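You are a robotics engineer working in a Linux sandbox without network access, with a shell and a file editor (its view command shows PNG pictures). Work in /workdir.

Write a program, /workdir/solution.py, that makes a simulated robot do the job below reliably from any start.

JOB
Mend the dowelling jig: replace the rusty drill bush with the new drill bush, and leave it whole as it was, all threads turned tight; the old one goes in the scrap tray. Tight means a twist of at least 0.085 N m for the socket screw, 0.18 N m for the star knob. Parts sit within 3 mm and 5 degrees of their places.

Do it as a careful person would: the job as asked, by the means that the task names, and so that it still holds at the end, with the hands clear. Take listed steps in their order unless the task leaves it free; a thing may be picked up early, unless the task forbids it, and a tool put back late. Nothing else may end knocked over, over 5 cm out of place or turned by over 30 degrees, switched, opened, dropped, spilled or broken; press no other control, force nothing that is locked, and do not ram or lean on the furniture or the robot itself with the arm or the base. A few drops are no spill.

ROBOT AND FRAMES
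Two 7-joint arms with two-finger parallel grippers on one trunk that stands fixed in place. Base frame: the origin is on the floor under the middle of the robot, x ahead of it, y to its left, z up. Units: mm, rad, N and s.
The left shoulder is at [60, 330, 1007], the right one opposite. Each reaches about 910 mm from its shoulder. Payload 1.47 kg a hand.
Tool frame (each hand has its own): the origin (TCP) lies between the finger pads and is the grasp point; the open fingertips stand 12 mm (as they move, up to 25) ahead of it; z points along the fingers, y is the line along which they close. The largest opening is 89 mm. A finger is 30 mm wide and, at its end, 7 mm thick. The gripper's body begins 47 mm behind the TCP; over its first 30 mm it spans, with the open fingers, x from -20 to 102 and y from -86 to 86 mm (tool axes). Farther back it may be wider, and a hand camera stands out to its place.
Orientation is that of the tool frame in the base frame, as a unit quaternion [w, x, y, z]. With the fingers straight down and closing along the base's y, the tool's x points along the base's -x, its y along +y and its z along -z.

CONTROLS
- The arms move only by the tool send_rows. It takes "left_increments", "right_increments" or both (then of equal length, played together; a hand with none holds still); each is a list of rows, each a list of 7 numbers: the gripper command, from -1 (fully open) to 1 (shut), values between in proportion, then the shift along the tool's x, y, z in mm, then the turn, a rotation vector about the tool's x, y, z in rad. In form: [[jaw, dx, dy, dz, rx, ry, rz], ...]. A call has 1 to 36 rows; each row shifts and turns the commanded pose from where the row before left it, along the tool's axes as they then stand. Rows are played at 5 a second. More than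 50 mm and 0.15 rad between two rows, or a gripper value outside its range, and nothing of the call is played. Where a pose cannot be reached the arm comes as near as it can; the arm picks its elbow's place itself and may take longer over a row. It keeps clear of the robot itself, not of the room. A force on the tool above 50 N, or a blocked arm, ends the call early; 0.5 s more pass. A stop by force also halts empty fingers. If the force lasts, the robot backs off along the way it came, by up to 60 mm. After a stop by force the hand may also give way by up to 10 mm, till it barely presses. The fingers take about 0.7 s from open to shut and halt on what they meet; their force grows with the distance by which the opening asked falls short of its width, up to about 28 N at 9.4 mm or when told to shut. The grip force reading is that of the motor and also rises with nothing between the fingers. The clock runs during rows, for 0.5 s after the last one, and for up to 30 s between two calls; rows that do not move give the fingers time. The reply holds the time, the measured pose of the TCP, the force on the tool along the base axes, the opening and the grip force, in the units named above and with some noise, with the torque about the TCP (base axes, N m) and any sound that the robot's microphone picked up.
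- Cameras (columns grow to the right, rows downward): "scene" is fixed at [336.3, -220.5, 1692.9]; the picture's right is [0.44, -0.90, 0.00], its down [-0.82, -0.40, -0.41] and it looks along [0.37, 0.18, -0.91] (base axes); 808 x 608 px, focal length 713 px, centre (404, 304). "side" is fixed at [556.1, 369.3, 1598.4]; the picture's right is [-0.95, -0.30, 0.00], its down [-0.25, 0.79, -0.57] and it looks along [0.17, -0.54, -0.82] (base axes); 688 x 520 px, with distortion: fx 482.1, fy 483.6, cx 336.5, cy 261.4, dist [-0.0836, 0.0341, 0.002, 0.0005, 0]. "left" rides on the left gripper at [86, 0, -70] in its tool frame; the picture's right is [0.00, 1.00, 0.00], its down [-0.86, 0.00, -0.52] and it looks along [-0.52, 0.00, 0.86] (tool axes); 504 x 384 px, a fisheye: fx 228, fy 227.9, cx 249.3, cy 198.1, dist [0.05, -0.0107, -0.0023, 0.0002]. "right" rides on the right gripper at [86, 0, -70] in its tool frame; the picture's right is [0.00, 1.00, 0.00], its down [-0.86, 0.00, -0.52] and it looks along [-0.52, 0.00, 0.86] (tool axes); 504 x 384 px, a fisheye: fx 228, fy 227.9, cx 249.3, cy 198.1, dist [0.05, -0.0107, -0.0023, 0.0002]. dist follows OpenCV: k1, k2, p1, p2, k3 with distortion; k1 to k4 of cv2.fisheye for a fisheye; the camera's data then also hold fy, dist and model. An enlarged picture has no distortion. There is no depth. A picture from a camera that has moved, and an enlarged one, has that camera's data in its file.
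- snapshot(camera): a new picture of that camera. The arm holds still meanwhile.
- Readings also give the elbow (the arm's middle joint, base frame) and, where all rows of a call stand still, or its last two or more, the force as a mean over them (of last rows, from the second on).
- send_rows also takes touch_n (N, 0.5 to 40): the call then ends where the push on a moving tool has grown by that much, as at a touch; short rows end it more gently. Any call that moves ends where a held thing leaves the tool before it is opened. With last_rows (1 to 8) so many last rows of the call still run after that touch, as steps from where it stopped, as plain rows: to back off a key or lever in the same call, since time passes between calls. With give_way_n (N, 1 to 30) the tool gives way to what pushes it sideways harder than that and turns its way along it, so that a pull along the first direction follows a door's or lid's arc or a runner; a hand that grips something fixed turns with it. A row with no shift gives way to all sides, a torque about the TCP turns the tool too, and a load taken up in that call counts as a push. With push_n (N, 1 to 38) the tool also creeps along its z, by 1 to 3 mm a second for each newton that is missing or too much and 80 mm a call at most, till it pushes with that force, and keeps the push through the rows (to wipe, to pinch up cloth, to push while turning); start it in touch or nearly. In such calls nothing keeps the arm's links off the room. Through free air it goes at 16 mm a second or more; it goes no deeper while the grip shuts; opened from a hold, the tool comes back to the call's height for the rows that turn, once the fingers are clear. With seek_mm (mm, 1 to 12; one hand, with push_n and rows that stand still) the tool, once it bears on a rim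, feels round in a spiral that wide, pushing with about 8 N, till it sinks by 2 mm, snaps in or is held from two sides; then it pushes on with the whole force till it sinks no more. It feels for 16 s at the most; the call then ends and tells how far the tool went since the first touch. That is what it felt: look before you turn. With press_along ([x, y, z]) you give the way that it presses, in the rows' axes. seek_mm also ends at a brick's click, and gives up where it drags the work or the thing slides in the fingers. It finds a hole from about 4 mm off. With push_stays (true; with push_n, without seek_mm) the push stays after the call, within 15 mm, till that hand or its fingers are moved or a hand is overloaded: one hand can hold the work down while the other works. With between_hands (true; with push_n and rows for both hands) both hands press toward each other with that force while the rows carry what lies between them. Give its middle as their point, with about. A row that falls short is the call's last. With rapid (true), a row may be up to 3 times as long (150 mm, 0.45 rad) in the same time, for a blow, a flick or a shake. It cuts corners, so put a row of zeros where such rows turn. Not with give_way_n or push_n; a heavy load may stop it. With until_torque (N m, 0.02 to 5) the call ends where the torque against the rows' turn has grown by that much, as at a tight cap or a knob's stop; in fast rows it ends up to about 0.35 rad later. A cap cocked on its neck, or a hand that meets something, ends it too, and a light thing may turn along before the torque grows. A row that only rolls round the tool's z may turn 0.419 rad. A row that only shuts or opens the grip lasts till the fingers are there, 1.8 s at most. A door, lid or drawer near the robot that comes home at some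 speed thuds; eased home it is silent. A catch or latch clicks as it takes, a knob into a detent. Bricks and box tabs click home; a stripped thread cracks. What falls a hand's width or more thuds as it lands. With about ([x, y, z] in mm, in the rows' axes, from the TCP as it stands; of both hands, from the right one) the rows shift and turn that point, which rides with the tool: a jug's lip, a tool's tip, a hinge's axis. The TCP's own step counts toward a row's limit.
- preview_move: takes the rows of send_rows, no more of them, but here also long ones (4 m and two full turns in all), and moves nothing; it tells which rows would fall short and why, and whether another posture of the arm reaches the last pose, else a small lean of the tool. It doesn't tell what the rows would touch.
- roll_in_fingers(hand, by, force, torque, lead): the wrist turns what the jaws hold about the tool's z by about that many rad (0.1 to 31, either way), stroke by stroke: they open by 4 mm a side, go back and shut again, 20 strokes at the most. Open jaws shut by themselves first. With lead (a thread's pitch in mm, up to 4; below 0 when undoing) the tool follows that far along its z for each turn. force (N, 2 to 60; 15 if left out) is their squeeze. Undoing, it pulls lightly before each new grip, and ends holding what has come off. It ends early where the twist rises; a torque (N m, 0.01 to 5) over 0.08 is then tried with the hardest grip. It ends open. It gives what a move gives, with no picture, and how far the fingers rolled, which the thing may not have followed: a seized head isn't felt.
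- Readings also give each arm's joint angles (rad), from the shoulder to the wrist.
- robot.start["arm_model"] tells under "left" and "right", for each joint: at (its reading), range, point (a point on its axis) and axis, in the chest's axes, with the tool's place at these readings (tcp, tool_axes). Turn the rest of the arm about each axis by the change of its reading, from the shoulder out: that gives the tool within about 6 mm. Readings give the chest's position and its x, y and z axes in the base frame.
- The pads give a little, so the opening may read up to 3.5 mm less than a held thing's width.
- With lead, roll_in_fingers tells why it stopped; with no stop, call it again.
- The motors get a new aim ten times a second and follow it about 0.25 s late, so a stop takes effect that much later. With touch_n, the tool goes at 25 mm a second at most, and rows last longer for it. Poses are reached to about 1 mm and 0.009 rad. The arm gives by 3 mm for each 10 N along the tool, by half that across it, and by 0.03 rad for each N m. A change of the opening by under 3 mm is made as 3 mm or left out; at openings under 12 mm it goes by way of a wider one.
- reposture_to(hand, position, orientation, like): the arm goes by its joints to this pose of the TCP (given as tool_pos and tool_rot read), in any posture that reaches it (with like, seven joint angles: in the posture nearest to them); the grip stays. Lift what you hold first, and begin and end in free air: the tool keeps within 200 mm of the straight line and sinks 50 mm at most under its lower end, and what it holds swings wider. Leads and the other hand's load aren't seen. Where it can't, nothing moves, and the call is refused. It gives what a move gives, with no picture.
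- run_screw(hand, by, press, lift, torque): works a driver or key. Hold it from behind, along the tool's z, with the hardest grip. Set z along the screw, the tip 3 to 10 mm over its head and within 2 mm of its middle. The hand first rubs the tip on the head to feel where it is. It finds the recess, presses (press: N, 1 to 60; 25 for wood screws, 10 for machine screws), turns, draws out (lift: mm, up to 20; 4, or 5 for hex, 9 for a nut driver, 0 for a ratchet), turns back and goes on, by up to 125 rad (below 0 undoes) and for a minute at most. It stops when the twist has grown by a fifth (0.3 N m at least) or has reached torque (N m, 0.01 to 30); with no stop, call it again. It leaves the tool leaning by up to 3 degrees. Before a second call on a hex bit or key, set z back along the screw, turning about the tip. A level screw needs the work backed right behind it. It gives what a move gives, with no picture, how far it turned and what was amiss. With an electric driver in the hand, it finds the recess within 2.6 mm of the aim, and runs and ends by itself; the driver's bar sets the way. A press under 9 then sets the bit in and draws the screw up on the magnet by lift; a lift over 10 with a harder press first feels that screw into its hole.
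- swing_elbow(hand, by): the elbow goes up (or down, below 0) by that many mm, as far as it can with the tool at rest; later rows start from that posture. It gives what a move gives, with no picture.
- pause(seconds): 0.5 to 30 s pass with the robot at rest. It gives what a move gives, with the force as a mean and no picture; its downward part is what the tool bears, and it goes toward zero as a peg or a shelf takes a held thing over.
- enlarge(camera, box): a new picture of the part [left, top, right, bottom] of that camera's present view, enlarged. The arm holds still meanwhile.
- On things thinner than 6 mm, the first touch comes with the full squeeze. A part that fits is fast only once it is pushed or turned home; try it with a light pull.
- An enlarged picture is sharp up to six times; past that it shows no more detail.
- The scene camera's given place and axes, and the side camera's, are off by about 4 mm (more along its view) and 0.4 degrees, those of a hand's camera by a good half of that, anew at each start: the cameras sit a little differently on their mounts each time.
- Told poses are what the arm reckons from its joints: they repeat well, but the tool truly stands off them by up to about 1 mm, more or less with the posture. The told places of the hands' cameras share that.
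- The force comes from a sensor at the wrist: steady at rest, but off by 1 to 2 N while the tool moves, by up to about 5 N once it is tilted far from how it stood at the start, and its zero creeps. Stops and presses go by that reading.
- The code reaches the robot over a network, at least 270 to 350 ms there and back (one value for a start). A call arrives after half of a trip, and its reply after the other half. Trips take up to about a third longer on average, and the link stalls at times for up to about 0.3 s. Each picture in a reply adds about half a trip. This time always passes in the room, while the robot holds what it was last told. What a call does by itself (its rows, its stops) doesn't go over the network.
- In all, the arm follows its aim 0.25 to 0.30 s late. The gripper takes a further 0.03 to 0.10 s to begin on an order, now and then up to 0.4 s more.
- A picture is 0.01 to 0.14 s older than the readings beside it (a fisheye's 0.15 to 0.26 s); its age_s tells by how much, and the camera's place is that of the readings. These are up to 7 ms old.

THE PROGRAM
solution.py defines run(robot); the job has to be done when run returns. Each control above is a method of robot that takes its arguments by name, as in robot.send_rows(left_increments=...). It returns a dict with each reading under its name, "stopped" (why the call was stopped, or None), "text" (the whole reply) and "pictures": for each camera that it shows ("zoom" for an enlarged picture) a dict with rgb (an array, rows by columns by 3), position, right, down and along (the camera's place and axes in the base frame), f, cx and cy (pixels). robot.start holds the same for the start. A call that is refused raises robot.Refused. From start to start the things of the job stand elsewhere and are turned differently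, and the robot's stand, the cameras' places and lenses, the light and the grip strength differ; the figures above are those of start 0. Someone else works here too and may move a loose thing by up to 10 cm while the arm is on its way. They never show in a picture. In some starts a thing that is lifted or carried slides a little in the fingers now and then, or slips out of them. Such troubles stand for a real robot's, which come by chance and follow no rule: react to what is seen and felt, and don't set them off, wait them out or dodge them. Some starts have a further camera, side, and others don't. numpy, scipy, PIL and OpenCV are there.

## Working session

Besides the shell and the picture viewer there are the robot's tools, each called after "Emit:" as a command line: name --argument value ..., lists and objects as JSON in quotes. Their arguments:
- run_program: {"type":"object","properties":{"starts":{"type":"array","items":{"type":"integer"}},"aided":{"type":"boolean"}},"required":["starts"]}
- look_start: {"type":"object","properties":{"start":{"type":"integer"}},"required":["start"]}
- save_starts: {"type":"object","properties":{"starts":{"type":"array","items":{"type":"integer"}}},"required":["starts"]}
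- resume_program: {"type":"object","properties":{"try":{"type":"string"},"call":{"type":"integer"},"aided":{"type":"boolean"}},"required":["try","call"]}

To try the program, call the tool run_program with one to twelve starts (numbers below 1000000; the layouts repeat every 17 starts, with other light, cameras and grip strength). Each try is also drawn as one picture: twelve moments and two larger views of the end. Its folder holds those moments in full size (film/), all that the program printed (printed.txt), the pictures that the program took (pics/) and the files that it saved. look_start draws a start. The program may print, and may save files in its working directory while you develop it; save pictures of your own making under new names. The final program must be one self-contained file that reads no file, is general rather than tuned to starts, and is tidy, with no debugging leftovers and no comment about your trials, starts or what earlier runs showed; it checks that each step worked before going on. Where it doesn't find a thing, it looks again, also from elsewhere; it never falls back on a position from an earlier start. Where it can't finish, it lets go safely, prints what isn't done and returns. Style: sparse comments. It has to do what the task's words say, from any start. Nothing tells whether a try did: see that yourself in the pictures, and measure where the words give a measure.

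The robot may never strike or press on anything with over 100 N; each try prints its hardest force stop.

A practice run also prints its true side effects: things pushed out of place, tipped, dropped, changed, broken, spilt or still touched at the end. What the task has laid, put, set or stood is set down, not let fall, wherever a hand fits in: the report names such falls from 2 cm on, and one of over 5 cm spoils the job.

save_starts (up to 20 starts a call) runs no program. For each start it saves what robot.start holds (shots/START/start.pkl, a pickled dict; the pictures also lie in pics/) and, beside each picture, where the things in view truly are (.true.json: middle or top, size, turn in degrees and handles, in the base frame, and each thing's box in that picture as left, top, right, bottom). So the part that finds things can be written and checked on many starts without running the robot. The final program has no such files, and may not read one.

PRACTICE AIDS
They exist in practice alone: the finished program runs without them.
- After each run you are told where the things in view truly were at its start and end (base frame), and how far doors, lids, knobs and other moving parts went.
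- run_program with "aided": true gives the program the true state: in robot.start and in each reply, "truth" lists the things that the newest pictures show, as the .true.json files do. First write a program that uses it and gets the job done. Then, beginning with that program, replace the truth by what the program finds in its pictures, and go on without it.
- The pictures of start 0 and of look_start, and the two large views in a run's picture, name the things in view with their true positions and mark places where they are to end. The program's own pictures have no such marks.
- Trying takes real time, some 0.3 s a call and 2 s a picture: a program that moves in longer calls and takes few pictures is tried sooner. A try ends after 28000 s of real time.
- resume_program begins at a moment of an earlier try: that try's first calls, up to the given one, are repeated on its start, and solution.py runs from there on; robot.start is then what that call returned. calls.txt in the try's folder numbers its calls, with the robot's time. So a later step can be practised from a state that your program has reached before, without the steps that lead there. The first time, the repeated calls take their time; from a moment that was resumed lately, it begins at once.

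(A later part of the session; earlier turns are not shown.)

```bash
cd /workdir && ls && wc -l src/* && cat build.sh && cat src/g_job.py
```

```text
__pycache__
build.sh
dev
dims.py
ed.py
fing.py
lay.py
lg.sh
m.png
m0.png
m1.png
m2.png
mends.pkl
mock.py
mont.py
ms.py
pics
res.py
runs
shots
show.py
solution.py
src
start0
t1.py
t2.py
t3.py
t4.py
t5.py
t6.py
vt.py
vv.py
  258 src/a_geometry.py
  185 src/b_vision.py
  115 src/c_world.py
  222 src/d_arm.py
  179 src/e_bench.py
  374 src/f_hands.py
  667 src/g_job.py
 2000 total
#!/bin/bash
# build.sh [dev [tweakfile]]
cd /workdir
cat src/[a-g]_*.py > solution.py
if [ "$1" = dev ]; then cat dev/hook.py >> solution.py; [ -n "$2" ] && cat "$2" >> solution.py; fi
python3 -m py_compile solution.py && wc -l solution.py


# ---------------------------------------------------------------- threads

class Thread:
    """A knob or screw between the fingers, turned stroke by stroke; pitch 1 mm."""

    def __init__(self, arm, part, grip):
        self.arm, self.part, self.grip = arm, part, grip
        self.about = carry(inv(arm.pose), part.pose[:3, 3]) * [1, 0, 0] * (grip.point[0] != 0)
        self.centre = np.append(part.pose[:2, 3], (part.pose @ grip.tool(0))[2, 3])
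        self.zero, self.rest = arm.force[2], arm.torque
        # An off-centre grip keeps the fingers clear of the next bush over this much roll.
        free = 2.0 if grip.point[0] else 2 * PI
        self.ends = {way: np.clip(arm.turn + way * free, -arm.ROLL, arm.ROLL) for way in (-1, 1)}

    def regrip(self, way):
        arm = self.arm
        back = self.ends[-way] - arm.turn
        if self.part.period:
            back = self.part.period * np.trunc(back / self.part.period)
        arm.set_jaw(self.grip.opening)
        drop = arm.pose[2, 3] - self.centre[2]
        if arm.send(arm.rest_rows() + arm.roll_rows(back, self.about, drop) + arm.rest_rows(2)):
            raise Trouble(f'the fingers met something beside the {self.part.name}')
        self.zero, self.rest = arm.force[2], arm.torque
        miss = self.centre - carry(arm.pose, self.about)
        if norm(miss) > 0.8:
            arm.send(arm.shift_rows(0.85 * miss))
        arm.shut(self.part, self.grip)

    def stroke(self, way, **options):
        """Turn as far as the wrist goes; gives the angle and whether the twist stopped it."""
        arm, first = self.arm, self.arm.turn
        angle = self.ends[way] - first
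        ahead = 0 if 'push_n' in options else angle / (2 * PI)
        stopped = arm.send(arm.roll_rows(angle, self.about, ahead), **options)
        if arm.width < self.grip.width - 4:
            raise Trouble(f'the fingers slid off the {self.part.name}')
        return abs(arm.turn - first), bool(stopped)

    def is_free(self):
        """Try with a light pull."""
        arm = self.arm
        arm.send(arm.shift_rows(3 * UP, 2) + arm.rest_rows(2))
        free = arm.force[2] > self.zero - 2
        arm.send(arm.shift_rows(-2.5 * UP if free else -3 * UP))
        return free


def tighten(arm, about, rest, torque):
    """Turn on in small steps until the twist, read at rest, is reached; gives whether it was."""
    for _ in range(40):
        lack = torque - (arm.torque - rest)
        if lack <= 0:
            return True
        step = min(np.clip(1.5 * lack, 0.03, 0.25), arm.ROLL + 0.1 - arm.turn)
        if step < 0.02:
            break
        arm.send(arm.roll_rows(step, about, most=0.08))
    return False


def relax(arm, about, rest):
    """Turn back until the twist is gone."""
    for _ in range(8):
        if arm.torque - rest < 0.03:
            break
        arm.send(arm.roll_rows(-0.03, about))


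class Socket:
    """The held key over a screw's socket, turned stroke by stroke."""
    OFFSETS = [(0, 0), (0.8, 0), (-0.8, 0), (0, 0.8), (0, -0.8), (1.6, 0), (-1.6, 0)]

    def __init__(self, arm, head):
        self.arm, self.tip, self.head, self.rest = arm, arm.held.offset[:3, 3], np.array(head), arm.torque
        self.hover(2.5, (0, 3.5))
        self.touch(6)
        self.head[2] = self.height

    @property
    def height(self):
        return carry(self.arm.pose, self.tip)[2]

    def hover(self, height, offset=(0, 0)):
        arm, key = self.arm, self.arm.held
        rise = self.head[2] + height - self.height
        if rise > 1:
            arm.send(arm.shift_rows(rise * UP, 2))
        goal = frame(self.head + height * UP, yaw_of(key.pose)) @ inv(key.offset)
        arm.settle(goal @ frame((*offset, 0)), self.tip, 0.3)

    def touch(self, depth):
        way = self.height - self.head[2] + depth
        self.arm.send(self.arm.shift_rows(-way * UP, int(way / 1.5) + 1), touch_n=2.5)

    def enter(self, way):
        """Set the key in, with the wrist free to turn that way."""
        arm = self.arm
        self.hover(2.5)
        back = PI / 3 * np.trunc((-way * arm.ROLL - arm.turn) * 3 / PI)
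        if back:
            arm.send(arm.roll_rows(back, self.tip))
        for offset in self.OFFSETS:
            self.hover(2, offset)
            self.rest, first = arm.torque, arm.turn
            self.touch(6)
            if self.height > self.head[2] - 2:
                arm.send(arm.roll_rows(1.1 * way, self.tip, most=0.07), push_n=3, until_torque=0.04)
            if self.height < self.head[2] - 2:
                self.head[:2] = carry(arm.pose, self.tip)[:2]
                return
            self.hover(2, offset)
            arm.send(arm.roll_rows(first - arm.turn, self.tip))
        raise Trouble('the key does not find the socket')

    def turn(self, angle):
        """Turn by an angle; clockwise, only until the twist rises. Gives whether it rose."""
        arm, way = self.arm, np.sign(angle)
        while angle * way > 0.1:
            if self.height > self.head[2] - 2 or way * arm.turn > arm.ROLL - 0.4:
                self.enter(way)
            first, options = arm.turn, {'until_torque': 0.05} if way > 0 else {}
            step = way * min(abs(angle), arm.ROLL - way * first)
            stopped = arm.send(arm.roll_rows(step, self.tip, step / (2 * PI), 0.15), **options)
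            angle -= arm.turn - first
            self.head[2] -= (arm.turn - first) / (2 * PI)
            if stopped:
                return True
        return False

    def tighten(self, torque):
        for _ in range(4):
            if self.turn(6 * PI) and tighten(self.arm, self.tip, self.rest, torque):
                return relax(self.arm, self.tip, self.rest)
            relax(self.arm, self.tip, self.rest)
        raise Trouble('a screw does not get tight')

    def leave(self):
        self.arm.send(self.arm.shift_rows(16 * UP, 5))


# ---------------------------------------------------------------- the job

class Job(Handler):
    SCREW_TORQUE, KNOB_TORQUE = 0.13, 0.25
    THREAD = 5.0        # a free screw stands this much over a tight one

    def __init__(self, robot):
        super().__init__(robot)
        self.old = self.home = None
        self.turned = {part: 0.0 for part in (self.knob, *self.screws)}
        self.free, self.tight, self.seized = set(), set(), set()

    def unfold(self):
        for arm in (self.left, self.right):
            arm.unfold(self.parking(arm))
        self.survey()

    def sight(self, arm, part):
        """Learn how a hand's camera sits, from three sides of a still part."""
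        views, poses, tools = [], [], []
        self.find(part)
        way = (part.pose[:3, 3] - arm.shoulder) * [1, 1, 0]
        spot = arm.shoulder + unit(way) * np.clip(norm(way), 480, 670)
        for roll in (-2.1, 0.0, 2.1):
            self.go(arm, arm.posed((*spot[:2], MAT + 146), roll), 89)
            view = self.zoom(arm, self.around(carry(part.pose, self.figure(part).skin), 20), part)
            rating, T = self.match(view, part, part.pose, 20, 0.15, LEVEL)
            if rating < SURE:
                part.lost = True
                raise Trouble(f'the {part.name} is not where it was')
            views, poses, tools = views + [view], poses + [T], tools + [arm.pose]
        T, mend = calibrate(views, tools, self.figure(part), poses)
        if min(view.score(self.figure(part), T) for view in views) < SURE:
            raise Trouble(f'the views of the {part.name} do not agree')
        arm.mend = frame((0, 0, T[2, 3] - MAT)) @ mend @ arm.mend
        part.pose = raised(T, MAT - T[2, 3])

    def align(self):
        """Learn the right hand's camera on the jig, and the fixed cameras from it."""
        body = self.body
        self.sight(self.right, body)
        self.leave()
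        for camera in self.fixed:
            view = self.zoom(camera, self.around(carry(body.pose, body.shape.skin), 45), body)
            rating, T = self.match(view, body, body.pose, 24, 0.04)
            if rating > SURE:
                self.fixed[camera] = body.pose @ inv(T) @ self.fixed[camera]
        self.place_board(self.locate_board()[0])
        self.home = body.pose

    def find(self, part):
        before = self.body.pose if self.body.lost and self.home is not None else None
        super().find(part)
        if before is not None:
            self.home = self.body.pose @ inv(before) @ self.home

    def level(self):
        """Learn the right hand's true height by a touch on the knob."""
        arm = self.right
        self.arrange()
        self.go(arm, arm.posed(carry(self.knob.pose, (0, 0, 90))), 89)
        self.see(arm, self.body)
        goal = arm.posed(carry(self.knob.pose, (0, 0, 22 + tip_ahead(14))))
        arm.set_jaw(14)
        arm.move(raised(goal, 8), 15)
        if arm.feel(raised(goal, -7), 1.5, 2.5) < 1:
            raise Trouble('the knob was not felt')
        error = goal[2, 3] - arm.pose[2, 3]
        arm.sag, arm.mend = arm.sag + error, frame((0, 0, error)) @ arm.mend
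        arm.move(raised(arm.pose, 12))

    def leeway(self, T):
        """By how much the jig, at this pose, lies within the right hand's reach and clear of the key."""
        points = carry(T, [(*at, 0) for at in (*SCREW_SEATS, STUD)])[:, :2]
        reach = norm(points - self.right.shoulder[:2], axis=1)
        handle = carry(self.block.pose, [(0, y, 0) for y in (-30, 0, 30)])[:, :2]
        return min(692 - reach.max(), reach.min() - 480, norm(points[:, None] - handle, axis=2).min() - 108)

    def slid(self, move):
        """The jig's pose after a move (x, y, turn)."""
        return twist((*move[:2], 0), move[2] * UP, self.body.pose[:3, 3]) @ self.body.pose

    def move_to(self, T):
        return np.array([*(T - self.body.pose)[:2, 3], wrap(yaw_of(T) - yaw_of(self.body.pose))])

    def drag(self, moves, gap):
        """Slide the jig by the first of the moves whose way is clear."""
        body = self.body

        def choose():
            relief = self.relief(body)
            room, foot = relief.room(MAT), body.shape.skin[body.shape.skin[:, 2] < 1]

            def free(move):
                return room[relief.cells(carry(self.slid(move), foot))].min()
            now = free(np.zeros(3))
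            clear = (move for move in moves() if all(free(move * k) >= min(gap, now + 2 * k * gap - 1)
                                                     for k in np.linspace(1, 0.125, 8)))
            goals = [(0.3 * i, self.slid(move)) for i, move in zip(range(40), clear)]
            return self.plan(body, goals, [self.right, self.left])
        plan = self.take(body, choose)
        arm, move = plan.arm, self.move_to(plan.goal)
        route = [raised(self.slid(move * k), 0.6) @ inv(body.offset)
                 for k in spread(0, 1, 5 / norm(move * [1, 1, 100]))[1:]]
        stopped = arm.send(arm.rows_through(route) + arm.rest_rows(3), touch_n=13)
        self.let_go(arm)
        self.see(arm, body)
        if stopped:
            self.leave()
            self.follow_board()
            raise Trouble('the jig does not slide freely')

    def arrange(self):
        """Have the jig where the right hand can work on it."""
        def moves():
            moves = grid(spread(-140, 140, 10), spread(-140, 140, 10), spread(-0.4, 0.4, 0.2))
            for move in moves[np.argsort(norm(moves * [1, 1, 80], axis=1))]:
                if self.leeway(self.slid(move)) > 10:
                    yield move
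        self.find(self.body)
        if self.leeway(self.body.pose) < 0:
            self.drag(moves, 10)

    def return_jig(self):
        self.find(self.body)
        if norm(self.move_to(self.home) * [1, 1, 100]) > 25:
            self.drag(lambda: (self.move_to(self.home) * k for k in np.arange(10, 3, -1) / 10), 3)

    def thread(self, part, way):
        """Bring the fingers round a knob or screw of the jig."""
        self.arrange()
        roll = -2.4 * way if part.period else 0.0
        plan = self.approach(part, lambda: self.plan(part, [(0, part.pose)], [self.right], roll=roll))
        return Thread(self.right, part, plan.grip)

    def undo(self, part):
        """Turn a knob or screw until a pull finds it free; the fingers stay shut on it."""
        thread = self.thread(part, -1)
        for _ in range(15):
            thread.regrip(-1)
            self.turned[part] += thread.stroke(-1)[0] / (2 * PI)
            if self.turned[part] > 4.5 and thread.is_free():
                self.free.add(part)
                return thread
        self.seized.add(part)
        raise Trouble(f'the {part.name} does not come free')

    def hang_screws(self, height):
        for screw in self.screws:
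            if screw.seated:
                screw.offset = raised(screw.seat[1], height)

    def remove_knob(self):
        if self.knob.seated:
            thread = self.undo(self.knob)
            arm, knob = self.right, self.knob
            rise = np.clip(arm.pose[2, 3] - thread.centre[2], 0, 2)
            knob.pose = frame((*arm.pose[:2, 3], knob.pose[2, 3] + knob.travel + rise / 2), yaw_of(arm.pose))
            arm.hold(knob, thread.grip)
            arm.move(raised(arm.pose, 12))
            self.see(arm, self.body)
            self.set_aside(arm)
        self.fetch(self.knob)

    def lift_off(self, part):
        if part.seated:
            self.arrange()
            plan = self.take(part, lambda: self.plan(part, self.spots(part), [self.right]))
            arm = plan.arm
            if tilt_of(part.pose) > 0.02:
                arm.move(frame(part.pose[:3, 3] + 0.5 * UP, yaw_of(part.pose)) @ inv(part.offset))
            self.draw_out(arm)
            if part is self.plate:
                self.hang_screws(0)
            try:
                self.put(arm, plan.goal)
            finally:
                if part is self.plate:
                    self.hang_screws(10)
        self.fetch(part)

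    def free_screws(self):
        for screw in self.screws:
            if screw in self.seized:
                self.crack(screw)
            if screw not in self.free:
                self.return_key()
                thread = self.undo(screw)
                screw.offset = raised(screw.seat[1], self.THREAD)
                self.right.release(thread.grip.opening)
                self.withdraw(self.right, screw)

    def pick_rusty(self):
        self.arrange()
        for roll in (0.0, 2.0, -2.0):
            arm, T = self.lookout(self.body.pose[:3, 3], MAT + 140, [self.right], roll)
            if arm is None:
                continue
            self.go(arm, T, 89)
            self.see(arm, self.body)
            view = self.zoom(arm, self.around(carry(self.body.pose, self.body.shape.skin), 5), *self.bushes)
            shares = [view.colour_share(bush.shape, bush.pose, is_brown) for bush in self.bushes]
            if max(shares) > 0.2 + sorted(shares)[1]:
                self.old = self.bushes[np.argmax(shares)]
                self.old.name, self.new.seat = 'rusty bush', self.old.seat
                return
        raise Trouble('no bush looks rusty')

    def scrapped(self):
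        self.find(self.old)
        middle = carry(inv(self.tray.pose) @ self.old.pose, (0, 0, 20))
        return self.old.parent is None and (abs(middle) < [38, 50, 35]).all()

    def scrap(self):
        old, tray = self.old, self.tray

        def choose():
            places = grid([-14, 0, 14], [-20, 0, 20], [4])
            goals = [(norm(at[:2]) / 20, tray.pose @ frame(at, yaw)) for at in places for yaw in np.arange(24) * PI / 12]
            return self.plan(old, sorted(goals, key=lambda f: f[0]), [self.right], LEANS)
        self.find(tray)
        if self.scrapped():
            return
        if old.seated:
            self.arrange()
        elif choose() is None:
            self.fetch(old)
        seated = old.seated
        plan = self.take(old, choose)
        arm, place = plan.arm, inv(tray.pose) @ plan.goal
        if seated:
            self.draw_out(arm)
        self.go(arm, raised(plan.goal @ inv(old.offset), 24))
        self.see(arm, tray)
        self.put(arm, tray.pose @ place)
        self.see(arm, old)
        if not self.scrapped():
            raise Trouble('the rusty bush is not in the tray')

    def seats(self, part):
        parent, offset = part.seat
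        yaws = [0] if part.period > 2 else np.arange(24) * PI / 12
        return [(0, parent.pose @ offset @ frame(yaw=yaw)) for yaw in yaws]

    def bring(self, part, roll=0.0):
        """Take a loose part so that it can be put in its seat."""
        def choose():
            return self.plan(part, self.seats(part), [self.right], LEANS, roll)
        self.find(part)
        if choose() is None:
            self.fetch(part)
        return self.take(part, choose).goal

    def aim(self, arm, parent, place, height):
        """Look at the held part and at what takes it, then bring it to a height over its place there."""
        def tool(height):
            return raised(parent.pose @ place, height) @ inv(arm.held.offset)
        hover = tool(height + 12)
        steps = ((-70, 0, 0), (0, 60, 0), (0, -60, 0), (0, 0, 0)) if arm.held is self.plate else ((-25, 0, 0), (0, 0, 0))
        looks = [frame(hover[:3, :3] @ step * [1, 1, 0]) @ hover for step in steps]
        looks = [self.clear_over(arm, T) for T in looks]
        self.go(arm, next((T for T in looks if arm.spare(T) > 8), looks[-1]))
        self.see(arm, parent)
        self.inspect(arm)
        self.travel(arm, self.clear_over(arm, tool(height)))
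        arm.settle(raised(tool(0), arm.pose[2, 3] - tool(0)[2, 3]), arm.held.offset[:3, 3], 0.7)
        if arm.feel(tool(height), 3) > 2:
            raise Trouble(f'the {arm.held.name} met something over its place')
        arm.settle(tool(height), arm.held.offset[:3, 3])
        return tool

    def insert(self, arm, goal, short=0.0):
        """Slide the held part into its seat, to so much short of home."""
        part, parent = arm.held, arm.held.seat[0]
        place = inv(parent.pose) @ goal
        for _ in range(3):
            tool = self.aim(arm, parent, place, part.travel + 3)
            for dx, dy in ((0, 0), (1, 0), (-1, 0), (0, 1), (0, -1)):
                way = arm.pose[2, 3] - tool(short - 3)[2, 3]
                arm.send(arm.shift_rows(-way * UP, int(way / 2.5) + 1), touch_n=4 if short else 8)
                if arm.pose[2, 3] < tool(short + 3)[2, 3]:
                    return
                height = arm.pose[2, 3] - tool(0)[2, 3] + 2
                arm.move(tool(height))
                arm.settle(tool(height) @ frame((dx, dy, 0)), part.offset[:3, 3])
            arm.move(tool(part.travel + 10), 6)
        raise Trouble(f'the {part.name} does not go in')

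    def seat(self, arm, goal, short=0.0):
        part = arm.held
        self.insert(arm, goal, short)
        self.let_go(arm, part.seat[0])
        part.offset = raised(part.seat[1], short)

    def check_seated(self, part):
        """Look from above whether a part sits in its place."""
        arm, expected = self.right, part.pose
        for roll in (arm.turn, 0.0, 2.0):
            _, T = self.lookout(expected[:3, 3], max(MAT + 140, expected[2, 3] + part.shape.skin[:, 2].max() + 50),
                                [arm], roll)
            if T is None:
                continue
            self.go(arm, T, 89)
            self.see(arm, part)
            expected = part.pose
            if part is self.key or self.refine(arm, part) and apart(part.pose, expected) < 3 + (part in self.screws):
                part.pose = expected
                return
            part.pose = expected
        part.attach(None)
        part.lost = True
        raise Trouble(f'the {part.name} is not in its place')

    def install(self, part, short=0.0):
        if not part.seated:
            self.arrange()
            goal = self.bring(part)
            if part is self.plate:
                self.hang_screws(0)
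            try:
                self.seat(self.right, goal, short)
            finally:
                if part is self.plate:
                    self.hang_screws(self.THREAD if part.seated else 10)
        self.check_seated(part)

    def start_screws(self):
        """Run both screws most of the way down; one alone would lever the plate up."""
        for screw in self.screws:
            if screw in self.free:
                self.install(screw, self.THREAD)
                thread, turns = self.thread(screw, 1), 0.0
                for _ in range(12):
                    thread.regrip(1)
                    turned = thread.stroke(1, until_torque=0.05)[0] / (2 * PI)
                    if turns or not thread.is_free():
                        turns += turned
                        thread.centre[2] -= turned
                    if turns > 4:
                        break
                self.right.release(thread.grip.opening)
                self.withdraw(self.right, screw)
                if turns < 3:
                    raise Trouble('a screw does not run down')
                screw.offset = raised(screw.seat[1], self.THREAD + 0.5 - turns)
                self.free.discard(screw)

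    def take_key(self):
        arm, key = self.right, self.key
        if arm.held is key:
            return
        if not key.seated:
            self.return_key()
        self.take(key, lambda: self.plan(key, [(0, key.pose)], [arm]))
        self.draw_out(arm)

    def return_key(self):
        arm, key = self.right, self.key
        if not key.seated:
            if arm.held is key:
                goal = self.best_goal(arm, arm.held_grip, inv(key.offset), self.seats(key), self.relief())[1]
                goal = self.seats(key)[0][1] @ frame(yaw=PI) if goal is None else goal
            else:
                goal = self.bring(key)
            self.seat(arm, goal)
            self.check_seated(key)

    def socket(self, screw, way):
        """Bring the key over a screw, with the wrist free to turn that way."""
        arm = self.right
        if not arm.held:
            self.arrange()
        self.take_key()
        head = carry(screw.pose, (0, 0, 26))
        yaw = yaw_of(arm.posed(head + 110 * UP, -1.9 * way) @ self.key.offset)
        place = inv(self.body.pose) @ frame(head, yaw)
        self.aim(arm, self.body, place, 5)
        return Socket(arm, (self.body.pose @ place)[:3, 3])

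    def crack(self, screw):
        """Loosen with the key a screw that the fingers could not turn."""
        socket = self.socket(screw, -1)
        socket.turn(-4)
        socket.leave()
        self.seized.discard(screw)
        self.turned[screw] = 0.6

    def level_plate(self):
        """Turn one screw down until it levers the plate against the other, then ease it off."""
        screw = self.screws[1]
        socket = self.socket(screw, 1)
        if not socket.turn(7 * PI):
            raise Trouble('a screw does not come down on the plate')
        socket.turn(-2.8)
        socket.leave()
        screw.offset = screw.seat[1]

    def tighten_screws(self):
        for screw in self.screws:
            if screw not in self.tight:
                socket = self.socket(screw, 1)
                socket.tighten(self.SCREW_TORQUE)
                socket.leave()
                screw.offset = screw.seat[1]
                self.tight.add(screw)

    def start_knob(self):
        """Set the knob on the stud and turn it until a pull finds it held."""
        arm, knob = self.right, self.knob
        self.arrange()
        goal = self.bring(knob, -2.5)
        for _ in range(4):
            zero = arm.force[2]
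            self.insert(arm, goal, knob.travel)
            thread = Thread(arm, knob, arm.held_grip)
            thread.zero = zero
            thread.stroke(1, push_n=3, until_torque=0.1)
            arm.ease()
            if not thread.is_free():
                arm.forget(self.body)
                knob.pose = frame((self.body.pose @ knob.seat[1])[:3, 3], yaw_of(knob.pose))
                thread.centre[2] = (knob.pose @ thread.grip.tool(0))[2, 3] + 1
                return thread
            arm.move(raised(arm.pose, 6))
        raise Trouble('the knob does not take the thread')

    def fit_knob(self):
        arm, knob = self.right, self.knob
        thread = self.thread(knob, 1) if knob.seated else self.start_knob()
        for _ in range(14):
            thread.regrip(1)
            if thread.stroke(1, until_torque=0.08)[1]:
                if arm.turn > 1.5:
                    thread.regrip(1)
                if tighten(arm, thread.about, thread.rest, self.KNOB_TORQUE):
                    break
        else:
            raise Trouble('the knob does not get tight')
        relax(arm, thread.about, thread.rest)
        knob.pose = frame(knob.pose[:3, 3], yaw_of(arm.pose))
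        arm.release(thread.grip.opening)
        self.withdraw(arm, knob)
        self.check_seated(knob)

    def recover(self):
        """Empty both hands and lift them clear."""
        for arm in (self.right, self.left):
            part = arm.held
            if part is self.body:
                self.let_go(arm)
            elif part:
                if self.clear_over(arm, arm.pose)[2, 3] > arm.pose[2, 3]:
                    self.draw_out(arm)
                self.inspect(arm)
                self.find(self.body)
                if part is self.key:
                    self.return_key()
                else:
                    self.set_aside(arm)
            elif arm.pose[2, 3] < self.SAFE:
                arm.release(arm.width + 6 * (arm.jaw > 0.99))
                arm.move(raised(arm.pose, 40), 10)

    def unload(self):
        """Set down, right where it is, whatever a hand still holds."""
        for arm in (self.right, self.left):
            part = arm.held
            if part:
                arm.feel(raised(arm.pose, BENCH - arm.pose[2, 3]), 4)
                part.lost = True
                self.let_go(arm)

    def steps(self):
        return [('look over the bench', self.unfold),
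                ('measure the jig', self.align),
                ('measure the left of the board', lambda: self.sight(self.left, self.holder)),
                ('find the new bush', lambda: self.find(self.new)),
                ('feel the height of the jig', self.level),
                ('fetch the new bush', lambda: self.fetch(self.new)),
                ('take the knob off', self.remove_knob),
                ('take the stop bar off', lambda: self.lift_off(self.bar)),
                ('undo the screws', self.free_screws),
                ('take the keeper plate off', lambda: self.lift_off(self.plate)),
                ('tell the rusty bush', self.pick_rusty),
                ('scrap the rusty bush', self.scrap),
                ('fit the new bush', lambda: self.install(self.new)),
                ('fit the keeper plate', lambda: self.install(self.plate)),
                ('run the screws down', self.start_screws),
                ('level the plate', self.level_plate),
                ('tighten the screws', self.tighten_screws),
                ('put the key back', self.return_key),
                ('fit the stop bar', lambda: self.install(self.bar)),
                ('fit and tighten the knob', self.fit_knob),
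                ('slide the jig back', self.return_jig),
                ('take the hands away', self.leave)]

    @staticmethod
    def attempt(step, tries, mend=lambda: None):
        for _ in range(tries):
            try:
                step()
                return True
            except Trouble as why:
                print(f'  {why}')
            mend()
        return False

    def make_safe(self):
        if not self.attempt(self.recover, 3):
            self.attempt(self.unload, 2)

    def work(self):
        steps = self.steps()
        for i, (name, step) in enumerate(steps):
            print(name)
            if not self.attempt(step, 5, self.make_safe):
                print('Not done: ' + ', '.join(name for name, _ in steps[i:]) + '.')
                self.attempt(self.leave, 1)
                return
        print('The jig is mended.')


def run(robot):
    Job(robot).work()
```

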